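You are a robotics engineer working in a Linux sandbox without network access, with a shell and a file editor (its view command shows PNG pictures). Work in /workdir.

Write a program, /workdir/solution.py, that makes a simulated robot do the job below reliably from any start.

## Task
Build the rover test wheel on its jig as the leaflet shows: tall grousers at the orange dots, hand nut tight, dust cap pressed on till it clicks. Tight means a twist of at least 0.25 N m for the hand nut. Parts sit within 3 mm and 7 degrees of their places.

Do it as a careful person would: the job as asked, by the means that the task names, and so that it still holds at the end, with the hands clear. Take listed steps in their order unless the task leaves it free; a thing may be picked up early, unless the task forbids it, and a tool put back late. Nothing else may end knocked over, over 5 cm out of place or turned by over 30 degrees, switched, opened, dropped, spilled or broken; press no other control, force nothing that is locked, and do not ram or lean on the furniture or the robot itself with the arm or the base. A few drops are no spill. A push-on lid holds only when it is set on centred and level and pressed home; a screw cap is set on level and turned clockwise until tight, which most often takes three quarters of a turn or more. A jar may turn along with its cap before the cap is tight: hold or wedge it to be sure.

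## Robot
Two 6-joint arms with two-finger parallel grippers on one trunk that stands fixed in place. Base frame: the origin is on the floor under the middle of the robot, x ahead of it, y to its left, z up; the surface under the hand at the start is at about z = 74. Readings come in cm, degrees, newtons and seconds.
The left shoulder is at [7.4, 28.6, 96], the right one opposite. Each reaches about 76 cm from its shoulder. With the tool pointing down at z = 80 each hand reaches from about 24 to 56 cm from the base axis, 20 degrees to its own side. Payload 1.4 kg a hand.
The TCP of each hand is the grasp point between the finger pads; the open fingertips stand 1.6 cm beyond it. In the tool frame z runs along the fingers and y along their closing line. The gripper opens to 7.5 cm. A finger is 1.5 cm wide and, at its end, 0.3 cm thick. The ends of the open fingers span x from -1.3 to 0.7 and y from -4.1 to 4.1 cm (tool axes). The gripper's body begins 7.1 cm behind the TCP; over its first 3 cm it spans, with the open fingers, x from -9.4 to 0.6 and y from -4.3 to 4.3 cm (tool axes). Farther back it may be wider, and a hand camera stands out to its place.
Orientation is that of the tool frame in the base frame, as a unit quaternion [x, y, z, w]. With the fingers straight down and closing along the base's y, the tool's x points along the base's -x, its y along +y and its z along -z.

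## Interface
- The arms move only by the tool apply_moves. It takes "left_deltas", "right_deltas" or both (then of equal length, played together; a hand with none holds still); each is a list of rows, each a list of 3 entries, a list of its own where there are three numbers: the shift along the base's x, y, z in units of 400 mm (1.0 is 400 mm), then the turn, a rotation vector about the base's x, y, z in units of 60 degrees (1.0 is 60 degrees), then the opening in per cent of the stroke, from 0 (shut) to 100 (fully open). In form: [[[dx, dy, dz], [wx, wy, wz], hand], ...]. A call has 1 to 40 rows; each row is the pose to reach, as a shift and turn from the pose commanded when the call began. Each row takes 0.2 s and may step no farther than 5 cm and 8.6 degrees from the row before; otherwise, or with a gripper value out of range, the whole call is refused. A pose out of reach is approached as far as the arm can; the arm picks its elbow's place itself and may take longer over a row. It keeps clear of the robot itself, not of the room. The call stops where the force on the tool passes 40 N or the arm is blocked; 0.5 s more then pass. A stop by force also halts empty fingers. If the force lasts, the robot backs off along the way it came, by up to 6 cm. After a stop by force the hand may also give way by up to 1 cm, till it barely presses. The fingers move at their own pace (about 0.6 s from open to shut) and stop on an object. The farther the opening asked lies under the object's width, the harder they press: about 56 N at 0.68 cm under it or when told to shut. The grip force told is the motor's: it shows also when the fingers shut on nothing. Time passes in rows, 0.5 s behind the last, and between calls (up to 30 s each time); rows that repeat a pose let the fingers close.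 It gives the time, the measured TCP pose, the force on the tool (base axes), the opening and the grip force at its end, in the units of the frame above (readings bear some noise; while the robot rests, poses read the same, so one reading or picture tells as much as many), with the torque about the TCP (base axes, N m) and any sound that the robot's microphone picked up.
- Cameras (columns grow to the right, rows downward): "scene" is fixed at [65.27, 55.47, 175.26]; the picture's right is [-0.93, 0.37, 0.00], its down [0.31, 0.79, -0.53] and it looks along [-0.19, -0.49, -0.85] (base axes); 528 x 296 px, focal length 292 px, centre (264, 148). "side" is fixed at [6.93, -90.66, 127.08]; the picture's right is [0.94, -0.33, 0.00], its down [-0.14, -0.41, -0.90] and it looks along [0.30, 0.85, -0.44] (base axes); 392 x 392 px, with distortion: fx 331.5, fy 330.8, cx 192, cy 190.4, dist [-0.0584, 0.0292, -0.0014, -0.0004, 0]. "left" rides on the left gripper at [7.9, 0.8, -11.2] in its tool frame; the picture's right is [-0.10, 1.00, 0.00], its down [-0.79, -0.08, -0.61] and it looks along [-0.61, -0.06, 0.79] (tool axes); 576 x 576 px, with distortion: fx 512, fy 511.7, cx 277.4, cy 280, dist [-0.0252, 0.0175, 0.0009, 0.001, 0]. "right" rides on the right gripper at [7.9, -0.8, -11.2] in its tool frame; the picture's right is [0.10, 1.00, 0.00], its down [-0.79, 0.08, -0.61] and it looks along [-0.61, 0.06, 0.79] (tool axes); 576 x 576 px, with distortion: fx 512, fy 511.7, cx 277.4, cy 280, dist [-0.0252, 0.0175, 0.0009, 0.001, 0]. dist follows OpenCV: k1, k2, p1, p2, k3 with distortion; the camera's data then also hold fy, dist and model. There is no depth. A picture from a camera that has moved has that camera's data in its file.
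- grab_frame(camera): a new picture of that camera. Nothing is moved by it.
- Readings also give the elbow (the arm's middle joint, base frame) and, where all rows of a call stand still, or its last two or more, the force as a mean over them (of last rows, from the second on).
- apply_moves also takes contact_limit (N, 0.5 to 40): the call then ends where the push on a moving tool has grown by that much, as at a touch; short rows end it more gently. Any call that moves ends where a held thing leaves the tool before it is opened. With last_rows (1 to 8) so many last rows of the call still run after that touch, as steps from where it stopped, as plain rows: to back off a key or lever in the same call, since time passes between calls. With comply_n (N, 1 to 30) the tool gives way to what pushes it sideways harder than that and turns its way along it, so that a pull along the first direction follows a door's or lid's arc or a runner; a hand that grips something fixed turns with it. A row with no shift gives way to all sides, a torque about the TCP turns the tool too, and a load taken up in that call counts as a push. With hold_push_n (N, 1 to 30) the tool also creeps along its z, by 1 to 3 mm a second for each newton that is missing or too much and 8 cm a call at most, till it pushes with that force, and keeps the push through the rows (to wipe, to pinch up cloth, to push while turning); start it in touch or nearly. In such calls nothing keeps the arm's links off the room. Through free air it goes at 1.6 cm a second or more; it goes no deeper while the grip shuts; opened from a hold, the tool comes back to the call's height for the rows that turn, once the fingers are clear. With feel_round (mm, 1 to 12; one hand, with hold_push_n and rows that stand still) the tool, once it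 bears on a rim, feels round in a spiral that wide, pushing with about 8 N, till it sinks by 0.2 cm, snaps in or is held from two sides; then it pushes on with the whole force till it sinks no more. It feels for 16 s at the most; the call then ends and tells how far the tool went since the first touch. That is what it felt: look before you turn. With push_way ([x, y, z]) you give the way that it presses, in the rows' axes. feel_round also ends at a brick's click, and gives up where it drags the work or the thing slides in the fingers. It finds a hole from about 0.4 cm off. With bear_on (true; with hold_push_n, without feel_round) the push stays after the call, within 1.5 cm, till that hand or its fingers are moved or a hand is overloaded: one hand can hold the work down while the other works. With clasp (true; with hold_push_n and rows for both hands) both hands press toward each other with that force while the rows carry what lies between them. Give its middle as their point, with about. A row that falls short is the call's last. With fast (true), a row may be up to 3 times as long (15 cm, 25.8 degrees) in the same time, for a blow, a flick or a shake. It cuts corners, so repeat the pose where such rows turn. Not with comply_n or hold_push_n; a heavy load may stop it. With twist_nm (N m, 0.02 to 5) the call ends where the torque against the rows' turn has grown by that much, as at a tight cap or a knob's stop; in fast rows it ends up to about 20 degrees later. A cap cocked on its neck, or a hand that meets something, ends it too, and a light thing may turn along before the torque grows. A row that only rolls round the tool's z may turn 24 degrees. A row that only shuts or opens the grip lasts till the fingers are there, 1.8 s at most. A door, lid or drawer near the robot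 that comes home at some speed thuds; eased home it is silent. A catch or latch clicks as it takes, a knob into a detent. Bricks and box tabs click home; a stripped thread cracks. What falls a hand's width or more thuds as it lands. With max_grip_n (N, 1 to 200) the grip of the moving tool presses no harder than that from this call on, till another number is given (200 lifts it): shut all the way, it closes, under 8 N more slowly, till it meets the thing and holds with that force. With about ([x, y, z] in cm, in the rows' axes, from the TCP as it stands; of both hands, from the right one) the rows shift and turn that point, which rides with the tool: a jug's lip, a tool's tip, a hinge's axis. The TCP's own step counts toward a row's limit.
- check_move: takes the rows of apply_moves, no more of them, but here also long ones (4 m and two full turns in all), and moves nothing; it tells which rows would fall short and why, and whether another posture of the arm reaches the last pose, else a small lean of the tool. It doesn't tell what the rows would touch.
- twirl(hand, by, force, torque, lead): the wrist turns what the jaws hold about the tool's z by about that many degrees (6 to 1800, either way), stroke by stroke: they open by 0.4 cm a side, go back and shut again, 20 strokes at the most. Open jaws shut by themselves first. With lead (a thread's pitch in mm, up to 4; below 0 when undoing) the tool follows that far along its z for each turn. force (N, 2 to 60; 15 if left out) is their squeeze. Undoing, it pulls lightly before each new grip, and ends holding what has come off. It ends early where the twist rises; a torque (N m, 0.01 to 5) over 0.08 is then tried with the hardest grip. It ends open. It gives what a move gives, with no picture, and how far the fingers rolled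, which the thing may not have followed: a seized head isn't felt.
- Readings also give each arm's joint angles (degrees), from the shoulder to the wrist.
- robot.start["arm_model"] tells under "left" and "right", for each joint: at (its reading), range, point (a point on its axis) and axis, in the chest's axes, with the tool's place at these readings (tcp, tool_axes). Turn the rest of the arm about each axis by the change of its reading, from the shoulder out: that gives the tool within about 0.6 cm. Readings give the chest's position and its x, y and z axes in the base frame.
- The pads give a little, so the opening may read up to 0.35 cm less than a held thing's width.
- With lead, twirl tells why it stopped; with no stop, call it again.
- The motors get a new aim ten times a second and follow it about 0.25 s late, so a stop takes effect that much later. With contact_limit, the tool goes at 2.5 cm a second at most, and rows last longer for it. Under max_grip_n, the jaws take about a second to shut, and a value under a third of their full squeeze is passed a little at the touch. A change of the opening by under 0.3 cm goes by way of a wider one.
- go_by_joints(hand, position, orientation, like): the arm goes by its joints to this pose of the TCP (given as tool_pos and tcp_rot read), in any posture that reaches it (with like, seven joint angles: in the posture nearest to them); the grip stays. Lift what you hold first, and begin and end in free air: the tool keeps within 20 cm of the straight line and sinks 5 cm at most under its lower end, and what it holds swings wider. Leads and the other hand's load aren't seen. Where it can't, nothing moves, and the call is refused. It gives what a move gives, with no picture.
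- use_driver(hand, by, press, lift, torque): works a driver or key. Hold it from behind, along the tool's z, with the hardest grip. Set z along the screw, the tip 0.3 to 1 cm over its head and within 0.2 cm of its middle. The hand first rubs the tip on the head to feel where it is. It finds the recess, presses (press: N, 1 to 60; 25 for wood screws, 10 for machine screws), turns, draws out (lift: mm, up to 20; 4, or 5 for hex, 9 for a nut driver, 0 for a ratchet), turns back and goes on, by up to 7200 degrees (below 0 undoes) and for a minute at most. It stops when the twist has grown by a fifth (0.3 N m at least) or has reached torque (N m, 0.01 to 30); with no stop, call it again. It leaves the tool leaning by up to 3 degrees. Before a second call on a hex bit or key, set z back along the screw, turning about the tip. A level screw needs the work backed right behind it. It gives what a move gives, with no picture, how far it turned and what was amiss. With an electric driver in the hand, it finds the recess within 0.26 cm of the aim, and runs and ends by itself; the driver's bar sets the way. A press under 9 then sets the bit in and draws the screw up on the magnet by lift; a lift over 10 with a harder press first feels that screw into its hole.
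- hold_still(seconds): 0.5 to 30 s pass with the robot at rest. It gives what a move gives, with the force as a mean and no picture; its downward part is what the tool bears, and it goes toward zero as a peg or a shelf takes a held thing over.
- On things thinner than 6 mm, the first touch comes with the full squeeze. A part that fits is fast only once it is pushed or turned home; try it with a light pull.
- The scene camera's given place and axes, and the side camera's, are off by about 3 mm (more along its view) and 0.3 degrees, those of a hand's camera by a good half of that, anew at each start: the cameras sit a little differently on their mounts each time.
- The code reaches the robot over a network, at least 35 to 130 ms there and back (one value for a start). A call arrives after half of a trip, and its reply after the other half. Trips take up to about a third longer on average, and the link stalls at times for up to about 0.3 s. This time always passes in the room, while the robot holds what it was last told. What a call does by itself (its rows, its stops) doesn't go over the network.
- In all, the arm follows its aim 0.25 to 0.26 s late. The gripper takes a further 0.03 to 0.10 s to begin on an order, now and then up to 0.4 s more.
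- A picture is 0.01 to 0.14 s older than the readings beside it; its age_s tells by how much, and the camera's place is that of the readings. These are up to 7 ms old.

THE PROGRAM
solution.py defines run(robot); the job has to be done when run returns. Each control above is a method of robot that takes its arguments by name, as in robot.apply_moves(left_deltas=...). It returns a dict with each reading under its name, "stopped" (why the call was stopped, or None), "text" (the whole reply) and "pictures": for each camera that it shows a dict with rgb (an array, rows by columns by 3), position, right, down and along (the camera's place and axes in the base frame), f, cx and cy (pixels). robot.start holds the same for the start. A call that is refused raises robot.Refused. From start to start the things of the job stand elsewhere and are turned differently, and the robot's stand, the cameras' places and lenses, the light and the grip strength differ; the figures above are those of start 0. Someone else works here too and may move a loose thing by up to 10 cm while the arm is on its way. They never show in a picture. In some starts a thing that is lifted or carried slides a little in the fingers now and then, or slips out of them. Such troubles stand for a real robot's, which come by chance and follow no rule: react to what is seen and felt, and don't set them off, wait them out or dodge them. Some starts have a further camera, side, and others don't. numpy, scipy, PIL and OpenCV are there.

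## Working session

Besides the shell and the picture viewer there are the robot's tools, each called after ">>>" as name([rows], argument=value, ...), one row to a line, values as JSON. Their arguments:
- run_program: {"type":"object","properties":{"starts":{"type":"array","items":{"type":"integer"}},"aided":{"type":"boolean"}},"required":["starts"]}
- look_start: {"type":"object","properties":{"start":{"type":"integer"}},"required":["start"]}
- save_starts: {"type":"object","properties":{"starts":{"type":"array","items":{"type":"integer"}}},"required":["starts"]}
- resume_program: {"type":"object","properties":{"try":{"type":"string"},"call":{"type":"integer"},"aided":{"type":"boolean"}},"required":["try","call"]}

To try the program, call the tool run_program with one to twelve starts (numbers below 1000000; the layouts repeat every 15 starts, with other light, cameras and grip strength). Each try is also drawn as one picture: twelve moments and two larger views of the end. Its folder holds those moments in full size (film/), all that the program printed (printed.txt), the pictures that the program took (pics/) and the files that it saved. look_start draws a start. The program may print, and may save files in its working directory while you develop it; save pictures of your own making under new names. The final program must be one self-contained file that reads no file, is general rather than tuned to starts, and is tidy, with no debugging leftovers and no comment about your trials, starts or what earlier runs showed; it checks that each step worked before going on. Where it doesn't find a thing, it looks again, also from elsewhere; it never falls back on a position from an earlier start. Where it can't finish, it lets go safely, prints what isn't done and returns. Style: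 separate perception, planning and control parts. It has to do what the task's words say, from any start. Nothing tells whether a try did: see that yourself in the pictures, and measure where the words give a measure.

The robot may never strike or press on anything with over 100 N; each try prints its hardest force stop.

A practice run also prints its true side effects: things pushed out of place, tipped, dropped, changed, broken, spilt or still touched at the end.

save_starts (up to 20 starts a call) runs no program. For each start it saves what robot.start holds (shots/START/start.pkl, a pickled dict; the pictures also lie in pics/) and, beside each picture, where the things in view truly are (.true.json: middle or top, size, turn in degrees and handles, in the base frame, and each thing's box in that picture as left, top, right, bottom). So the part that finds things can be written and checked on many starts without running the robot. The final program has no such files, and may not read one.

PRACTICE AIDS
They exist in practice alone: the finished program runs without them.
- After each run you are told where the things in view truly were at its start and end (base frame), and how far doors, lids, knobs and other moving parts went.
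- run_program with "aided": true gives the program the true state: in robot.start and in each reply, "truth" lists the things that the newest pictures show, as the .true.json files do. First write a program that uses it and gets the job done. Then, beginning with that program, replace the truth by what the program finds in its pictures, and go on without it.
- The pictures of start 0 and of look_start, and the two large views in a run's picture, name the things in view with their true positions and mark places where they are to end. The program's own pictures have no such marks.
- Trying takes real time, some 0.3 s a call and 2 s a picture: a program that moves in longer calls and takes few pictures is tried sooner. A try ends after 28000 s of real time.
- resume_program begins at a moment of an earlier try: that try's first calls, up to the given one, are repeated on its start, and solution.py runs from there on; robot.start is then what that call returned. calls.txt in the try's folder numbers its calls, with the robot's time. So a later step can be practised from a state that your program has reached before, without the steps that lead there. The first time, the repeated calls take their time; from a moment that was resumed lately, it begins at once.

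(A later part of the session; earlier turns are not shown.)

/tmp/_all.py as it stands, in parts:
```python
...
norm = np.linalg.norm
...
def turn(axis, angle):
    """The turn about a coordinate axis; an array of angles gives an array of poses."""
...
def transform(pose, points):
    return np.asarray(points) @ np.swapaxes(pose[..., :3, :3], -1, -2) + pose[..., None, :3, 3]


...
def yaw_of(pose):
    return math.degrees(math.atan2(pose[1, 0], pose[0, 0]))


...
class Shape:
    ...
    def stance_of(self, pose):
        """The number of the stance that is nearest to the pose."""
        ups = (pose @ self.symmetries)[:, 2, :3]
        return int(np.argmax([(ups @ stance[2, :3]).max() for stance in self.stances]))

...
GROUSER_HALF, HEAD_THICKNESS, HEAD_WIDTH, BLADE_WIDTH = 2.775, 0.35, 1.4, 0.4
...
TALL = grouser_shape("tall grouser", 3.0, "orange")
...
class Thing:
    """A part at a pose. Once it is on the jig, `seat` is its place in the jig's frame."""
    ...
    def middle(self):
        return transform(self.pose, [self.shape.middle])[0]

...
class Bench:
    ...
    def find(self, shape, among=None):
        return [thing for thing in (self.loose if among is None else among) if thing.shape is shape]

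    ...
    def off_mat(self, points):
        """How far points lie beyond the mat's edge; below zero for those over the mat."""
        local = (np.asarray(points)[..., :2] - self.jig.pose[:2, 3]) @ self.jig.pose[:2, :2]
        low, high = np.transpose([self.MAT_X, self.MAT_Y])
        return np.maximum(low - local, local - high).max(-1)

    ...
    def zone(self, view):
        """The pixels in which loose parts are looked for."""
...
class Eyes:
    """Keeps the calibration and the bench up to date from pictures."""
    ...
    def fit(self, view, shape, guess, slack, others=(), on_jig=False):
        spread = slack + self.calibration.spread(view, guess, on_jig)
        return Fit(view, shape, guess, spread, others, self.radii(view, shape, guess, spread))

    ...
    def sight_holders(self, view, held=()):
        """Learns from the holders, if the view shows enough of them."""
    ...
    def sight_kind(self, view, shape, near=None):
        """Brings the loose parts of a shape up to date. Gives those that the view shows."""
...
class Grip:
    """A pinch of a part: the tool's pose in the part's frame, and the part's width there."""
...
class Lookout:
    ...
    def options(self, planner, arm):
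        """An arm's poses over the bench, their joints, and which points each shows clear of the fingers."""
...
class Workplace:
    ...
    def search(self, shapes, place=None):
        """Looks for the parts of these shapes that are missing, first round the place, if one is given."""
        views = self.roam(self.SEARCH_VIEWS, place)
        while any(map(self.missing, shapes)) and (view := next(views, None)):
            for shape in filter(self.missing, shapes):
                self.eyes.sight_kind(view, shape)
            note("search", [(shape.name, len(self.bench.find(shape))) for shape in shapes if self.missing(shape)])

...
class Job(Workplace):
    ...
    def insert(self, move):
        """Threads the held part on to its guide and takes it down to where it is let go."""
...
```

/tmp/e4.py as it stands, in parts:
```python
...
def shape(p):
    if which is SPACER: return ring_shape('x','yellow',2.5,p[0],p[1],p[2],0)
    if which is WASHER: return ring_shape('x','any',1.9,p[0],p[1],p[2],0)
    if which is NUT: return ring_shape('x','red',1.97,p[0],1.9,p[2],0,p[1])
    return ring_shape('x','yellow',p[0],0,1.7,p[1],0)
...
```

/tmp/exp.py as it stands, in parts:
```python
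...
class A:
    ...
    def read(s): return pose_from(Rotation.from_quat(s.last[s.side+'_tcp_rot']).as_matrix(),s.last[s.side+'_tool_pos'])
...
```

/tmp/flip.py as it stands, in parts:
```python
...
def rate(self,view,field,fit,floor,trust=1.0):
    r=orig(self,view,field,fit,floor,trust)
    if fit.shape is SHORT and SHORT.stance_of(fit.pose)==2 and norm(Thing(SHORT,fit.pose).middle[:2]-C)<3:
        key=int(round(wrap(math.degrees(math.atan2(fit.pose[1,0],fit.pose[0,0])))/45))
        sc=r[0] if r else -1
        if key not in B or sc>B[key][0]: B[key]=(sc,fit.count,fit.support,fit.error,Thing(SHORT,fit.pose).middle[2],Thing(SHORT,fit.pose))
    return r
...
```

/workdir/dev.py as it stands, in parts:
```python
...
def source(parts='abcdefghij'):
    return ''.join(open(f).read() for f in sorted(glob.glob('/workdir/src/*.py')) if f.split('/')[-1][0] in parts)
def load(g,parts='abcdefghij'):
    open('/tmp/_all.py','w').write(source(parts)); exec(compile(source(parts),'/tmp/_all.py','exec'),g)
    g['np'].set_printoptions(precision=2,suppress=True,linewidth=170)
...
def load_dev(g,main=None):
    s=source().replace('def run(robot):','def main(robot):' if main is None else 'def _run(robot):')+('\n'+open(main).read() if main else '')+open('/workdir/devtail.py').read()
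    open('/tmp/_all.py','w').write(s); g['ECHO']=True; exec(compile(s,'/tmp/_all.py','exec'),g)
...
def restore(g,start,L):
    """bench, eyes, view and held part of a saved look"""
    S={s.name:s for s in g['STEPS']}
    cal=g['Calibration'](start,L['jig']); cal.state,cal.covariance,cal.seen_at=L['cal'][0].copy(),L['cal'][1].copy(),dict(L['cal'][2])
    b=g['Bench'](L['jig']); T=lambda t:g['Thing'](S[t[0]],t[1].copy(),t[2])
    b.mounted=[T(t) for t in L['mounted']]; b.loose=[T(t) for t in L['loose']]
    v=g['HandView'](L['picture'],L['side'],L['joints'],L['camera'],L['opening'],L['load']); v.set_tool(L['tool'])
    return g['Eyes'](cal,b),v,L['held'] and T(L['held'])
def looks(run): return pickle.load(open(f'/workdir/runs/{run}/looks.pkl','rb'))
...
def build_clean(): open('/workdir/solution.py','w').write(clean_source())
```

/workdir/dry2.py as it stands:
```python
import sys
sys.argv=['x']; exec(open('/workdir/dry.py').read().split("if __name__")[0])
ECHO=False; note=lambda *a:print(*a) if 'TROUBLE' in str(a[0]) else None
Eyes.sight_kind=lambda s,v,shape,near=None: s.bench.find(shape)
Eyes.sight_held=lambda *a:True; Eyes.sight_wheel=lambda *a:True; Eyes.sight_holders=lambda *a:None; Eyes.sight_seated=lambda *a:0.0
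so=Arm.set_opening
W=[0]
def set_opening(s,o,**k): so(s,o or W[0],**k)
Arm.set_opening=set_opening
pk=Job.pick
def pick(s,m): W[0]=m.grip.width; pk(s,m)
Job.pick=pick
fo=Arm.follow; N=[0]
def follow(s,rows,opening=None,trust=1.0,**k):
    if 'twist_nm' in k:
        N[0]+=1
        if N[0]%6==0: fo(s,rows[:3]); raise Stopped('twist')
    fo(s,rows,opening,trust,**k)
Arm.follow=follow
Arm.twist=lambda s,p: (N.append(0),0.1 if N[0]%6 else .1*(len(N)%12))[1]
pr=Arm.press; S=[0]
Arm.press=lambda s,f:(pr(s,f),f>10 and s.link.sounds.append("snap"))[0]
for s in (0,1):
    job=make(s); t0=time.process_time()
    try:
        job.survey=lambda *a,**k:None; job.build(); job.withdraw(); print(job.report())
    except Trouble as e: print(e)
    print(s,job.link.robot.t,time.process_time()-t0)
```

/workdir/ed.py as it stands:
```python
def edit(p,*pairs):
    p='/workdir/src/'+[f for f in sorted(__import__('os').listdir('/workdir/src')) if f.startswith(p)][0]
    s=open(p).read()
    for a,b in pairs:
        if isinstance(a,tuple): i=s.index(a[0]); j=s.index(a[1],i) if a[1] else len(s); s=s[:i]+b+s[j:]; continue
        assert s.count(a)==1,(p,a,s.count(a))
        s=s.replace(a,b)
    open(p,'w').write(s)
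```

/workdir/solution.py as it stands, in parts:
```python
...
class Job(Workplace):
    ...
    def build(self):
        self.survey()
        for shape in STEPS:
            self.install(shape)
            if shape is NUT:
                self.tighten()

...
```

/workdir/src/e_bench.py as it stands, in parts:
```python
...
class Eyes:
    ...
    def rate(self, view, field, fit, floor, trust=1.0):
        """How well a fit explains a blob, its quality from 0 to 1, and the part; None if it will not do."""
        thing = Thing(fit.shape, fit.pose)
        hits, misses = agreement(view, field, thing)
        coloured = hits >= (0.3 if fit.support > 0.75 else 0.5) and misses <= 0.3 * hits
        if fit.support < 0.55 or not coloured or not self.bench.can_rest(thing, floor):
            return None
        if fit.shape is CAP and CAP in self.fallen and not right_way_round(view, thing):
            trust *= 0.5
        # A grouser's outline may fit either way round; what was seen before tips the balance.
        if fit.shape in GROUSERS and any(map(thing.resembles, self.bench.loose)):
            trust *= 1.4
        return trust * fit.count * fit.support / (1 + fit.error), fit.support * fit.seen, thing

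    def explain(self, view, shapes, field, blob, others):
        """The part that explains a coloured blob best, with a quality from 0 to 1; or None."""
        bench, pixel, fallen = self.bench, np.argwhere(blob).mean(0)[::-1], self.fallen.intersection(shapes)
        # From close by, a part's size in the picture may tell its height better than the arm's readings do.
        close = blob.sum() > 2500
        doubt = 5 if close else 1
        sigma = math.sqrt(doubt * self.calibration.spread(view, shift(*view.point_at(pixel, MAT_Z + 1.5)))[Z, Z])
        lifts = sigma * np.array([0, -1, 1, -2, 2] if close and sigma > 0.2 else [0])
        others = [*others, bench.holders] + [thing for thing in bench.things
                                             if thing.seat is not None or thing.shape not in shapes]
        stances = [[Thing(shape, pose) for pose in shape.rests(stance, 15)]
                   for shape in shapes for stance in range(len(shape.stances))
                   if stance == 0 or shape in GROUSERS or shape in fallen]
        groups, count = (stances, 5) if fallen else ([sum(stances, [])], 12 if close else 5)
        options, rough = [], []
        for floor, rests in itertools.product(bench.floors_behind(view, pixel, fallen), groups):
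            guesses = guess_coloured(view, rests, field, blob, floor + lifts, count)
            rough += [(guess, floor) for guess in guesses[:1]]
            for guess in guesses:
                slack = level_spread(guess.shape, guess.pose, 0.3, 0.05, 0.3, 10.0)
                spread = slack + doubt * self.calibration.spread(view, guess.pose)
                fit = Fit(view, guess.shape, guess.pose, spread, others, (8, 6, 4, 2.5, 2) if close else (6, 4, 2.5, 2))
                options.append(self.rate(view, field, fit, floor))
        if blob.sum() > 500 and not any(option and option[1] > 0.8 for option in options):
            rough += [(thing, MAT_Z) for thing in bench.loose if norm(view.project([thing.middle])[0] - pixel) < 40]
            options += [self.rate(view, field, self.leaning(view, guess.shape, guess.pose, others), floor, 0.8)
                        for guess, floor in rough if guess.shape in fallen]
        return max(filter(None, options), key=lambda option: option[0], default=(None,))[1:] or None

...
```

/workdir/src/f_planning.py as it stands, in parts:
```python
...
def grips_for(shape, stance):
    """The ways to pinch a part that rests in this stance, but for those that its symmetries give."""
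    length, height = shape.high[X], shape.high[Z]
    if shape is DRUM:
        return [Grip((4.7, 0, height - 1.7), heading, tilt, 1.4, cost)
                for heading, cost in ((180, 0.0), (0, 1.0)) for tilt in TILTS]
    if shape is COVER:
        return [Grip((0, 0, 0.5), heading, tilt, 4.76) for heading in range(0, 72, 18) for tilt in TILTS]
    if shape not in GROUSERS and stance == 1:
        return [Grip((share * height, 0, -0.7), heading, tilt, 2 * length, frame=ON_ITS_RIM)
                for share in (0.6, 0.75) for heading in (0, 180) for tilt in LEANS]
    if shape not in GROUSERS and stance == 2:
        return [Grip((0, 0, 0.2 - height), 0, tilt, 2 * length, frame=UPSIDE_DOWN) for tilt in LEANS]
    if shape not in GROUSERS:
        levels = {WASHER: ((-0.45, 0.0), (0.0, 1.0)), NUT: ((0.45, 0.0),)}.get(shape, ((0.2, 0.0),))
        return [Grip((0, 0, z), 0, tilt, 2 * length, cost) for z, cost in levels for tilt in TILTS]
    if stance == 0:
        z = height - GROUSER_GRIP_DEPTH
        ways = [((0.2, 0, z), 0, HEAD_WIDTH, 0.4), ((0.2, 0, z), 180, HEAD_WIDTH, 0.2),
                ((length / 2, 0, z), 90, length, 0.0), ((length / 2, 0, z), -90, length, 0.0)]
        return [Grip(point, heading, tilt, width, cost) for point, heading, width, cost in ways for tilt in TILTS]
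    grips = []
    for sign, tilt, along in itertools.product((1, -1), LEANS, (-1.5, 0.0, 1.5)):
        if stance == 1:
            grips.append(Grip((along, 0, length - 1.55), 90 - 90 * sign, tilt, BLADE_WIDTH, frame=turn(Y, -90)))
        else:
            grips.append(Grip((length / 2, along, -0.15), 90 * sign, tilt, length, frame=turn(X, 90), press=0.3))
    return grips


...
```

View /tmp/sheet.png

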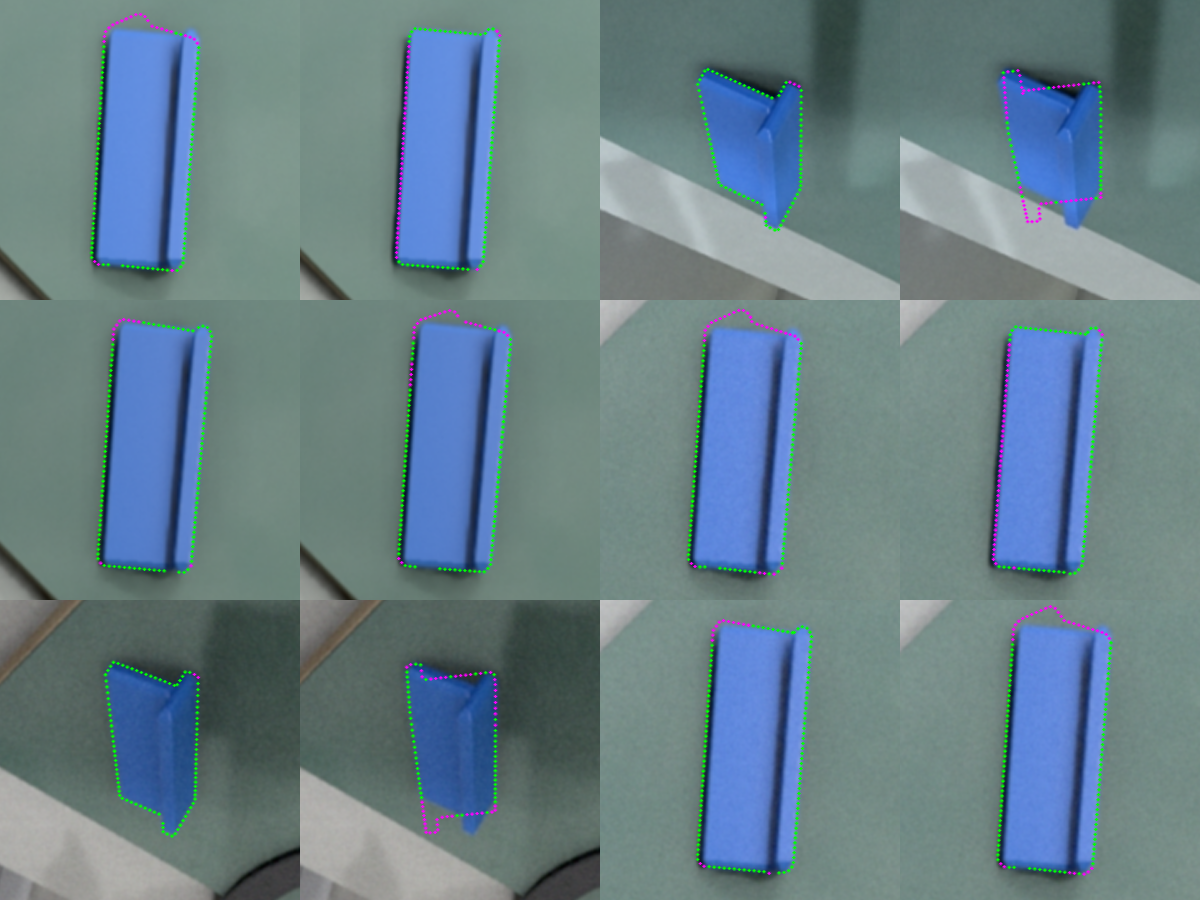

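```bash
cd /workdir && cat regress.py; python - <<'E'
from ed import edit
edit('e',('''        return trust * fit.count * fit.support / (1 + fit.error), fit.support * fit.seen, thing
''','''        return trust * fit.count * fit.support / (1 + fit.error + 6 * misses), fit.support * fit.seen, thing
'''),('''                options.append(self.rate(view, field, fit, floor))
''','''                gap = transform(fit.pose, fit.shape.corners)[:, Z].min() - floor
                options.append(self.rate(view, field, fit, floor, 1 / (1 + 0.06 * (gap / (sigma + 0.1)) ** 2)))
'''))
edit('f',('Grip((along, 0, length - 1.55), 90 - 90 * sign, tilt, BLADE_WIDTH, frame=turn(Y, -90)))','Grip((along, 0, max(length - 1.55, 0.8)), 90 - 90 * sign, tilt, BLADE_WIDTH, frame=turn(Y, -90)))'))
E
python /tmp/flip.py
```

```text
# regress.py RUN... : loose coloured parts at the looks before picks, against the truth
import dev,sys,warnings,time,re; warnings.simplefilter('ignore')
dev.load_dev(globals()); note=lambda *a:None; S={s.name:s for s in STEPS}; E=[]; t0=time.time(); n=0
F=sys.argv[1]=='F'
for run in sys.argv[2:]:
    st,LL=dev.looks(run); txt=open(f'runs/{run}/notes.txt').read()
    ks={int(m[0]):m[1] for m in re.findall(r'\[(\d+) [^\]]*\] (?:pick \w+|TROUBLE the) (\w+ \w+|washer) (?:\[|is not)',txt)}
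    for L in LL:
        sh=S.get(ks.get(L['k']))
        if not sh or not L['truth']: continue
        e,v,h=dev.restore(globals(),st,L); e.fallen=set(STEPS) if F else set(); e.sight_holders(v); found=e.sight_kind(v,sh,transform(v.tool,[(0,0,6)])[0]); n+=1
        j=L['jig'][:3,3]; hub=np.array([min((45.5,50.5,55.5),key=lambda x:abs(x-j[0])),min((-6.8,-1.8,3.2,8.2),key=lambda y:abs(y-j[1])),75])
        J=e.bench.jig.pose@shift(*-hub); T=[t for t in L['truth'] if sh.name in t['name'] and t['centre'][2]<79]
        aim=transform(v.tool,[(0,0,6)])[0]; t=min(T,key=lambda t:norm(transform(J,[t['centre']])[0]-aim)); c=transform(J,[t['centre']])[0]
        f=min(found,key=lambda f:norm(f.middle-c),default=None)
        if f is None or norm(f.middle-c)>2.5: print(run,L['k'],sh.name,'MISSED'); continue
        dy=wrap(yaw_of(f.shape.turned_like(f.pose,turn(Z,t['yaw'])))-t['yaw']) if sh in GROUSERS and c[2]>77 else 0
        if sh not in GROUSERS and sh.stance_of(f.pose) or abs(f.pose[2,2])>0.9 and abs(f.pose[2,2])<0.998: print(run,L['k'],sh.name,'STANCE',sh.stance_of(f.pose),f.pose[2,:3])
        E.append([*(f.middle-c),dy])
        if abs(dy)>4 or norm(f.middle-c)>0.7: print(run,L['k'],L['side'],sh.name,f.middle-c,round(dy))
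        for f in found:
            if min(norm(transform(J,[t['centre']])[0]-f.middle) for t in L['truth'] if f.shape.name in t['name'])>2.5 if any(f.shape.name in t['name'] for t in L['truth']) else True: print(run,L['k'],'FALSE',f.shape.name,f.middle)
E=np.array(E); print(n,'median abs',np.median(abs(E),0),'rms',np.sqrt((E**2).mean(0)),(time.time()-t0)/n)
289 elev 71 sigma z 0.1 [[60.76, 84.0, 0.66, 0.26, 75.57], [48.53, 104.0, 0.82, 0.29, 75.92]]
294 elev 25 sigma z 0.16 [[74.9, 88.0, 0.96, 0.12, 75.42], [-1.0, 42.0, 0.45, 0.28, 75.31]]
309 elev 72 sigma z 0.1 [[63.62, 121.0, 0.92, 0.17, 75.74], [44.46, 100.0, 0.78, 0.33, 75.91]]
271 elev 70 sigma z 0.13 [[57.3, 84.0, 0.64, 0.3, 75.66], [44.07, 102.0, 0.78, 0.2, 76.18]]
276 elev 35 sigma z 0.15 [[76.39, 93.0, 0.98, 0.18, 75.46], [-1.0, 50.0, 0.52, 0.44, 75.65]]
281 elev 70 sigma z 0.13 [[64.77, 119.0, 0.9, 0.13, 75.75], [40.6, 102.0, 0.77, 0.35, 76.17]]
```

```bash
cd /workdir && R="021_start31 021_start38 023_start0 023_start2 023_start4 023_start6 025_start4 025_start11"; (python regress.py N $R > /tmp/newN.txt 2>&1 &) ; python regress.py F $R > /tmp/newF.txt 2>&1; sleep 5; mkdir -p /tmp/old && cd /tmp/old && cp /workdir/{dev.py,regress.py} . && sed -i "s#/workdir/src/#/tmp/src_026/#; s#/tmp/_all.py#/tmp/_all_old.py#g" dev.py && ln -sfn /workdir/runs runs && (python regress.py N $R > /tmp/oldN.txt 2>&1 &) ; cd /tmp/old; python regress.py F $R > /tmp/oldF.txt 2>&1; sleep 5; for m in N F; do echo "== $m"; wc -l /tmp/old$m.txt /tmp/new$m.txt | head -2; diff /tmp/old$m.txt /tmp/new$m.txt | cut -c1-140 | head -40; done
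```

```text
Still running in the background as job /tmp/bash_jobs.1000/ad795a304bee (pid 11650).
```

```bash
cat /tmp/bash_jobs.1000/ad795a304bee/stdout; cat /tmp/newN.txt | cut -c1-130 | head -30
```

```text
== N
  17 /tmp/oldN.txt
  17 /tmp/newN.txt
14c14
<   File "/tmp/old/regress.py", line 14, in <module>
---
>   File "/workdir/regress.py", line 14, in <module>
== F
  15 /tmp/oldF.txt
  15 /tmp/newF.txt
12c12
<   File "/tmp/old/regress.py", line 14, in <module>
---
>   File "/workdir/regress.py", line 14, in <module>
021_start31 178 left short grouser [-0.05 -0.28 -0.22] -4
021_start38 168 left tall grouser [-0.   -0.01  0.04] 179
023_start0 65 hub spacer MISSED
023_start0 269 right short grouser [-0.39  0.77 -0.14] 0
023_start0 365 washer MISSED
023_start0 369 washer MISSED
023_start0 381 washer MISSED
023_start0 387 washer MISSED
023_start0 395 washer MISSED
023_start0 401 washer MISSED
023_start0 407 washer MISSED
023_start0 413 washer MISSED
Traceback (most recent call last):
  File "/workdir/regress.py", line 14, in <module>
    aim=transform(v.tool,[(0,0,6)])[0]; t=min(T,key=lambda t:norm(transform(J,[t['centre']])[0]-aim)); c=transform(J,[t['centre']]
                                          ~~~^^^^^^^^^^^^^^^^^^^^^^^^^^^^^^^^^^^^^^^^^^^^^^^^^^^^^^^^
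ValueError: min() iterable argument is empty
```

```bash
cd /workdir && sed -i 's/        aim=transform(v.tool/        if not T: continue\n        aim=transform(v.tool/; s/if not sh or not L/if not sh or not sh.colour or not L/' regress.py && cp regress.py /tmp/old/ && R="023_start2 023_start4 023_start6 025_start4 025_start11"; (cd /tmp/old; timeout 500 python regress.py N $R > /tmp/oldN.txt 2>&1 &) ; timeout 500 python regress.py N $R > /tmp/newN.txt 2>&1; sleep 8; diff /tmp/oldN.txt /tmp/newN.txt | cut -c1-140 | head -30; wc -l /tmp/newN.txt; awk -F'[][ ]' '$2>=160 && $2<=185' runs/021_start38/notes.txt | grep -v "surprise\|holders\|snap" | cut -c1-150
```

```text
2d1
< 025_start11 181 right tall grouser [0.45 2.25 0.07] 35
4c3
< 117 median abs [0.04 0.04 0.06 0.14] rms [0.08 0.22 0.11 3.31] 1.0531291268829606
---
> 117 median abs [0.04 0.04 0.06 0.14] rms [0.07 0.07 0.11 0.48] 1.0621380255772517
3 /tmp/newN.txt
[160 t362 cpu80]   err [ 0.05 -0.11 -0.03  0.14 -0.32  0.1 ]
[161 t364 cpu80]   err [ 0.02  0.03 -0.01 -0.01 -0.1  -0.14]
[162 t366 cpu80]  lower 4.40 [-0.1  -0.04  0.09  0.03  0.01 -0.14]
[163 t368 cpu80]  lower 2.40 [-0.09 -0.06  0.15  0.03  0.03 -0.14]
[166 t370 cpu80]   wheel 0.99 204.00 20
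[166 t370 cpu80]   seated tall grouser (1.0, 50.0, array([ 0.  ,  0.08,  0.23,  0.16,  0.77, -0.36]))
[166 t370 cpu80]  STANDING 0.23
[168 t375 cpu81] pick left tall grouser [24.87 35.09 77.84] change [   2.94    0.08    0.15    0.27   -0.45 -179.66] cost 0.86 seat
[168 t375 cpu81] TROUBLE the tall grouser has moved
[172 t382 cpu82] pick left tall grouser [24.97 35.26 77.74] change [   2.83    0.1    -0.09    0.12    0.66 -179.48] cost 2.34 seat
[172 t382 cpu82] TROUBLE the tall grouser has moved
[176 t391 cpu84] pick left tall grouser [24.88 35.15 77.83] change [-0.12  0.08  0.08  0.5  -0.32  0.15] cost 0.94 seat
[179 t398 cpu84]  miss [-0.08  0.03  0.3 ] width 2.89 3.00
[181 t399 cpu84]   held 0.94 108.00 [-0.03 -0.24 -0.05  0.1   0.17  0.14]
[183 t404 cpu84]   held 0.93 107.00 [ 0.01  0.05  0.05 -0.15  0.28 -0.15]
[183 t404 cpu84]   wheel 0.93 156.00 20
[183 t404 cpu84]   TRUE-mine [0.04 0.1  0.01] z 87.00 tilt 1 cam [-0.05 -0.69 -0.72]
[183 t404 cpu84]   err [-0.01  0.2  -0.03 -0.01  0.28 -0.64]
[185 t407 cpu84]   held 0.92 107.00 [ 0.    0.    0.    0.01  0.13 -0.11]
[185 t407 cpu84]   wheel 0.96 165.00 20
[185 t407 cpu84]   TRUE-mine [-0.01  0.07 -0.01] z 87.00 tilt 0 cam [-0.04 -0.69 -0.72]
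[185 t407 cpu84]   err [ 0.12 -0.07 -0.03  0.08  0.05 -0.15]
```

```bash
cd /workdir && python - <<'E'
import re,glob
n=f=0; sup=[]
for p in sorted(glob.glob('runs/02[1-6]_*/notes.txt')):
    L=open(p).read().split('\n'); g=False
    for l in L:
        m=re.search(r'pick (\w+) (\w+ grouser) \[(.*?)\] change \[(.*?)\]',l)
        if ' pick ' in l: g=bool(m)
        if m:
            c=list(map(float,m[4].split())); z=float(m[3].split()[2])
            if z>76.5:
                n+=1
                if max(map(abs,c[3:]))>120: f+=1; print(p[5:18],l[:120])
        h=re.search(r'  held ([\d.]+) ([\d.]+)',l)
        if h and g: sup.append(float(h[1]))
import numpy as np
print(n,f,len(sup),np.percentile(sup,[1,2,5,10,25,50]))
E
```

```text
021_start38/n [168 t375 cpu81] pick left tall grouser [24.87 35.09 77.84] change [   2.94    0.08    0.15    0.27   -0.45 -179.66] cos
021_start38/n [172 t382 cpu82] pick left tall grouser [24.97 35.26 77.74] change [   2.83    0.1    -0.09    0.12    0.66 -179.48] cos
290 2 957 [0.7312 0.76   0.81   0.83   0.88   0.92  ]
```

```bash
cd /workdir && sed -e "s/SHORT.stance_of(fit.pose)==2/TALL.stance_of(fit.pose)==0/; s/SHORT/TALL/g" -e "s/for run,ks,C in .*/for run,ks,C in (('021_start38',(168,172,176),(24.9,35.1)),):/" -e "s/eyes.fallen=.*else set();/eyes.fallen=set();/" -e "s/,90)))/,110)))/" /tmp/flip.py > /tmp/flip2.py && python /tmp/flip2.py
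```

```text
168 elev 65 sigma z 0.05 [[23.1, 63.0, 0.6, 0.35, 77.86], [-1.0, 39.0, 0.39, 0.88, 76.7]]
172 elev 50 sigma z 0.06 [[102.61, 134.0, 0.98, 0.24, 77.74], [38.29, 90.0, 0.79, 0.2, 77.71]]
176 elev 65 sigma z 0.05 [[112.95, 101.0, 0.97, 0.18, 77.83], [23.64, 67.0, 0.63, 0.37, 78.04]]
```

View /tmp/sheet.png

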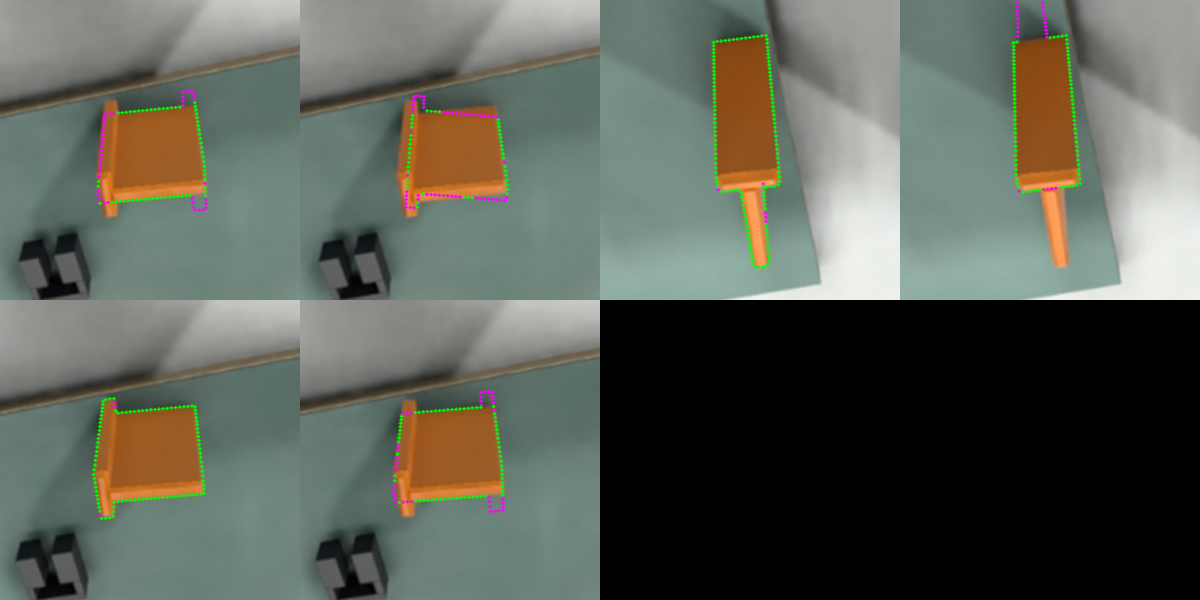

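```bash
cd /workdir && cat > /tmp/flip3.py <<'E'
import sys; sys.path.insert(0,'/workdir')
import dev,warnings
warnings.simplefilter('ignore')
dev.load_dev(globals()); note=lambda *a:None
orig=Eyes.rate
def rate(self,view,field,fit,floor,trust=1.0):
    r=orig(self,view,field,fit,floor,trust)
    t=Thing(fit.shape,fit.pose)
    if norm(t.middle[:2]-(24.9,35.1))<3: print(floor,TALL.stance_of(fit.guess),round(yaw_of(fit.guess)),Thing(TALL,fit.guess).middle,'->',round(yaw_of(fit.pose)),t.middle,round(fit.support,2),bool(r),round(float(self.bench.off_mat(t.middle)),2))
    return r
Eyes.rate=rate
st,L=dev.looks('021_start38'); l=[l for l in L if l['k']==168][0]
eyes,v,_=dev.restore(globals(),st,l); eyes.sight_holders(v); print([(t.middle,round(yaw_of(t.pose))) for t in eyes.bench.find(TALL)]); eyes.sight_kind(v,TALL)
E
python /tmp/flip3.py
```

```text
[(array([24.94, 35.14, 77.69]), 84), (array([20.85,  4.01, 74.51]), 93)]
75.0 0 -75 [24.99 34.81 77.78] -> -79 [24.83 35.03 77.79] 0.32 False -0.85
75.0 0 -90 [24.91 34.93 77.78] -> -96 [24.87 35.09 77.84] 0.59 True -0.9
75.0 0 -30 [26.06 33.69 77.78] -> -24 [25.93 33.69 77.77] 0.26 False -1.95
74.0 0 75 [25.47 35.19 76.78] -> 73 [25.46 35.15 76.72] 0.38 False -1.49
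74.0 0 90 [25.37 35.21 76.78] -> 84 [25.33 35.13 76.89] 0.65 False -1.36
74.0 0 -90 [25.51 34.89 76.78] -> -91 [25.4  35.16 76.75] 0.49 False -1.43
75.0 0 90 [24.89 35.2  77.78] -> 85 [24.88 35.14 77.81] 0.95 False -0.91
75.0 0 -90 [24.96 35.1  77.78] -> -96 [24.81 35.09 77.95] 0.64 False -0.84
75.0 0 75 [24.96 35.1  77.78] -> 85 [24.88 35.14 77.82] 0.94 False -0.91
75.0 0 -105 [24.75 35.04 77.78] -> -107 [24.82 35.03 77.71] 0.51 False -0.85
75.0 0 -75 [24.85 35.02 77.78] -> -86 [24.75 35.09 77.83] 0.38 False -0.78
75.0 0 60 [24.89 35.2  77.78] -> 70 [24.63 35.13 77.98] 0.4 False -0.65
75.0 0 105 [24.89 35.2  77.78] -> 85 [24.88 35.14 77.82] 0.93 False -0.91
75.0 0 -120 [24.85 35.02 77.78] -> -115 [24.9  35.   77.74] 0.51 False -0.92
75.0 0 -60 [24.83 34.93 77.78] -> -72 [24.72 35.01 77.77] 0.33 False -0.74
75.0 0 45 [24.79 35.22 77.78] -> 62 [24.56 35.2  77.92] 0.5 False -0.59
75.0 0 120 [24.87 35.11 77.78] -> 100 [24.9  35.15 77.72] 0.46 False -0.92
75.0 0 165 [23.95 36.29 77.78] -> 166 [23.72 36.25 77.79] 0.31 False 0.25
74.0 0 90 [25.24 35.04 76.78] -> 88 [25.17 35.07 77.07] 0.53 False -1.2
74.0 0 75 [25.42 34.91 76.78] -> 85 [25.18 35.07 77.19] 0.72 False -1.2
74.0 0 -90 [25.45 35.1  76.78] -> -94 [25.36 35.12 76.82] 0.53 False -1.39
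74.0 0 -105 [25.34 35.02 76.78] -> -107 [25.27 35.01 76.85] 0.31 False -1.3
74.0 0 -75 [25.42 34.91 76.78] -> -82 [25.33 35.06 76.75] 0.36 False -1.36
74.0 0 105 [25.34 35.02 76.78] -> 88 [25.13 35.08 77.02] 0.51 False -1.16
74.0 0 60 [25.34 35.02 76.78] -> 68 [25.16 34.92 76.79] 0.33 False -1.19
74.0 0 -120 [25.32 34.93 76.78] -> -116 [25.14 34.93 76.95] 0.38 False -1.17
74.0 0 -60 [25.28 34.75 76.78] -> -68 [25.29 34.99 76.76] 0.4 False -1.31
74.0 0 45 [25.24 35.04 76.78] -> 59 [25.21 35.   76.75] 0.29 False -1.23
74.0 0 120 [25.32 34.93 76.78] -> 94 [25.17 35.09 77.04] 0.44 False -1.2
74.0 0 165 [24.51 36.19 76.78] -> 167 [24.28 36.22 76.79] 0.28 False -0.31
```

```bash
cd /workdir && python - <<'E'
from ed import edit
edit('e',('''        count, labels = cv2.connectedComponents(np.uint8(field > 0))
        for label in np.unique(labels[self.bench.zone(view) & (labels > 0)]):
''','''        _, labels = cv2.connectedComponents(np.uint8(field > 0))
        areas = np.bincount(labels.ravel())
        for label in sorted(np.unique(labels[self.bench.zone(view) & (labels > 0)]), key=lambda label: -areas[label]):
'''))
E
python /tmp/flip2.py; (timeout 550 python regress.py N 021_start31 021_start38 023_start0 023_start2 > /tmp/a.txt 2>&1 &); timeout 550 python regress.py N 023_start4 023_start6 025_start4 025_start11 | cut -c1-140; sleep 20; cut -c1-140 /tmp/a.txt
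```

```text
168 elev 65 sigma z 0.05 [[109.78, 100.0, 0.96, 0.18, 77.82], [28.58, 72.0, 0.68, 0.33, 78.02]]
172 elev 50 sigma z 0.06 [[102.61, 134.0, 0.98, 0.24, 77.74], [38.29, 90.0, 0.79, 0.2, 77.71]]
176 elev 65 sigma z 0.05 [[112.95, 101.0, 0.97, 0.18, 77.83], [23.64, 67.0, 0.63, 0.37, 78.04]]
025_start4 389 short grouser MISSED
025_start11 415 hand nut MISSED
99 median abs [0.04 0.04 0.06 0.11] rms [0.07 0.07 0.12 0.43] 1.0478171748344345
021_start31 178 left short grouser [-0.05 -0.28 -0.22] -4
023_start0 65 hub spacer MISSED
023_start0 269 right short grouser [-0.39  0.77 -0.14] 0
72 median abs [0.04 0.04 0.05 0.15] rms [0.08 0.12 0.07 0.93] 1.1488030983342066
```

```bash
cd /workdir && cat m_stress.py
```

```text
CHANCE = {SPACER: 0.5, DRUM: 0.3, TALL: 0.25, SHORT: 0.25, COVER: 0.5, WASHER: 0.7, NUT: 0.7, CAP: 0.7}
def main(robot):
    job = Job(robot)
    rng = np.random.default_rng(int(abs(robot.start['left_tool_pos'][0] * 100 + robot.start['right_tool_pos'][1] * 1000)))
    follow, go, state, count = Arm.follow, Workplace.go, {}, {}
    def go2(s, arm, *a, **k):
        sh = arm.held and arm.held.shape
        state['drop'] = sh and rng.random() < CHANCE[sh] and count.get(sh, 0) < 2
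        try: go(s, arm, *a, **k)
        finally: state['drop'] = False
    def follow2(arm, rows, *a, **k):
        if not state.get('drop') or len(rows) < 13: return follow(arm, rows, *a, **k)
        sh = arm.held.shape; count[sh] = count.get(sh, 0) + 1
        n = int(rng.integers(1, max(2, int(0.7 * (len(rows) - 8))) + 1)); rows = rows[:n + 3]
        cmds = np.array([r + arm.lead(r) for r in rows])
        cmds = cmds[-38:]
        start, poses = arm.chain.forward(arm.command), arm.chain.forward(cmds)
        turns = Rotation.from_matrix(poses[:, :3, :3] @ start[:3, :3].T).as_rotvec(degrees=True)
        R = [[((p - start)[:3, 3] / 40).tolist(), (s / 60).tolist(), 0 if i < n else 100 * (arm.opening + 0.6) / STROKE] for i, (p, s) in enumerate(zip(poses, turns))]
        arm.link.call('apply_moves', **{arm.side + '_deltas': R})
        arm.command, arm.aim, arm.held, arm.asked_opening = cmds[-1], rows[-1], None, arm.opening
        arm.link.call('grab_frame', camera='scene'); p = arm.tool_at(rows[n])[:3, 3]
        T = sorted([t for t in arm.link.readings['truth'] if sh.name in t['name']], key=lambda t: norm(p[:2] - t['centre'][:2]) + 50 * (abs(t['centre'][2] - 80.7) < 0.15 and t['tilt'] < 5))[:1]
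        note('DROP', sh.name, n, p, 'jig', job.bench.jig.pose[:2, 3], [(t['centre'], t['tilt']) for t in T])
        raise Stopped('injected')
    Workplace.go, Arm.follow = go2, follow2
    job.SEARCH_VIEWS = 10
    job.survey()
    for shape in STEPS:
        try:
            job.install(shape)
        except Trouble as e:
            note('GIVE UP', e); print('GIVE UP', e)
            if shape in (SPACER, DRUM): break
            if shape is NUT: break
            job.withdraw()
        if shape is NUT and rng.random() < 2:
            job.bench.mounted.pop(); job.bench.mounted.append(Thing(NUT, job.bench.jig.pose @ STEPS[NUT][0].pose, STEPS[NUT][0].pose))
            try: job.tighten()
            except Trouble as e: note('GIVE UP', e)
    job.withdraw(); print(job.report())
```

```bash
cd /workdir && python dry2.py && rm -rf /tmp/src_027 && cp -r src /tmp/src_027 && python -c "import dev; dev.build_clean()" && cp solution.py /tmp/solution_027_clean.py && python -c "import dev; dev.build('m_stress.py')" && python -m py_compile solution.py
```

```text
The wheel is built: the hand nut bore 0.60 N m and the dust cap clicked.
0 466.00000000000034 13.502658512
The wheel is built: the hand nut bore 0.60 N m and the dust cap clicked.
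1 520.0000000000003 15.014814889999998
```

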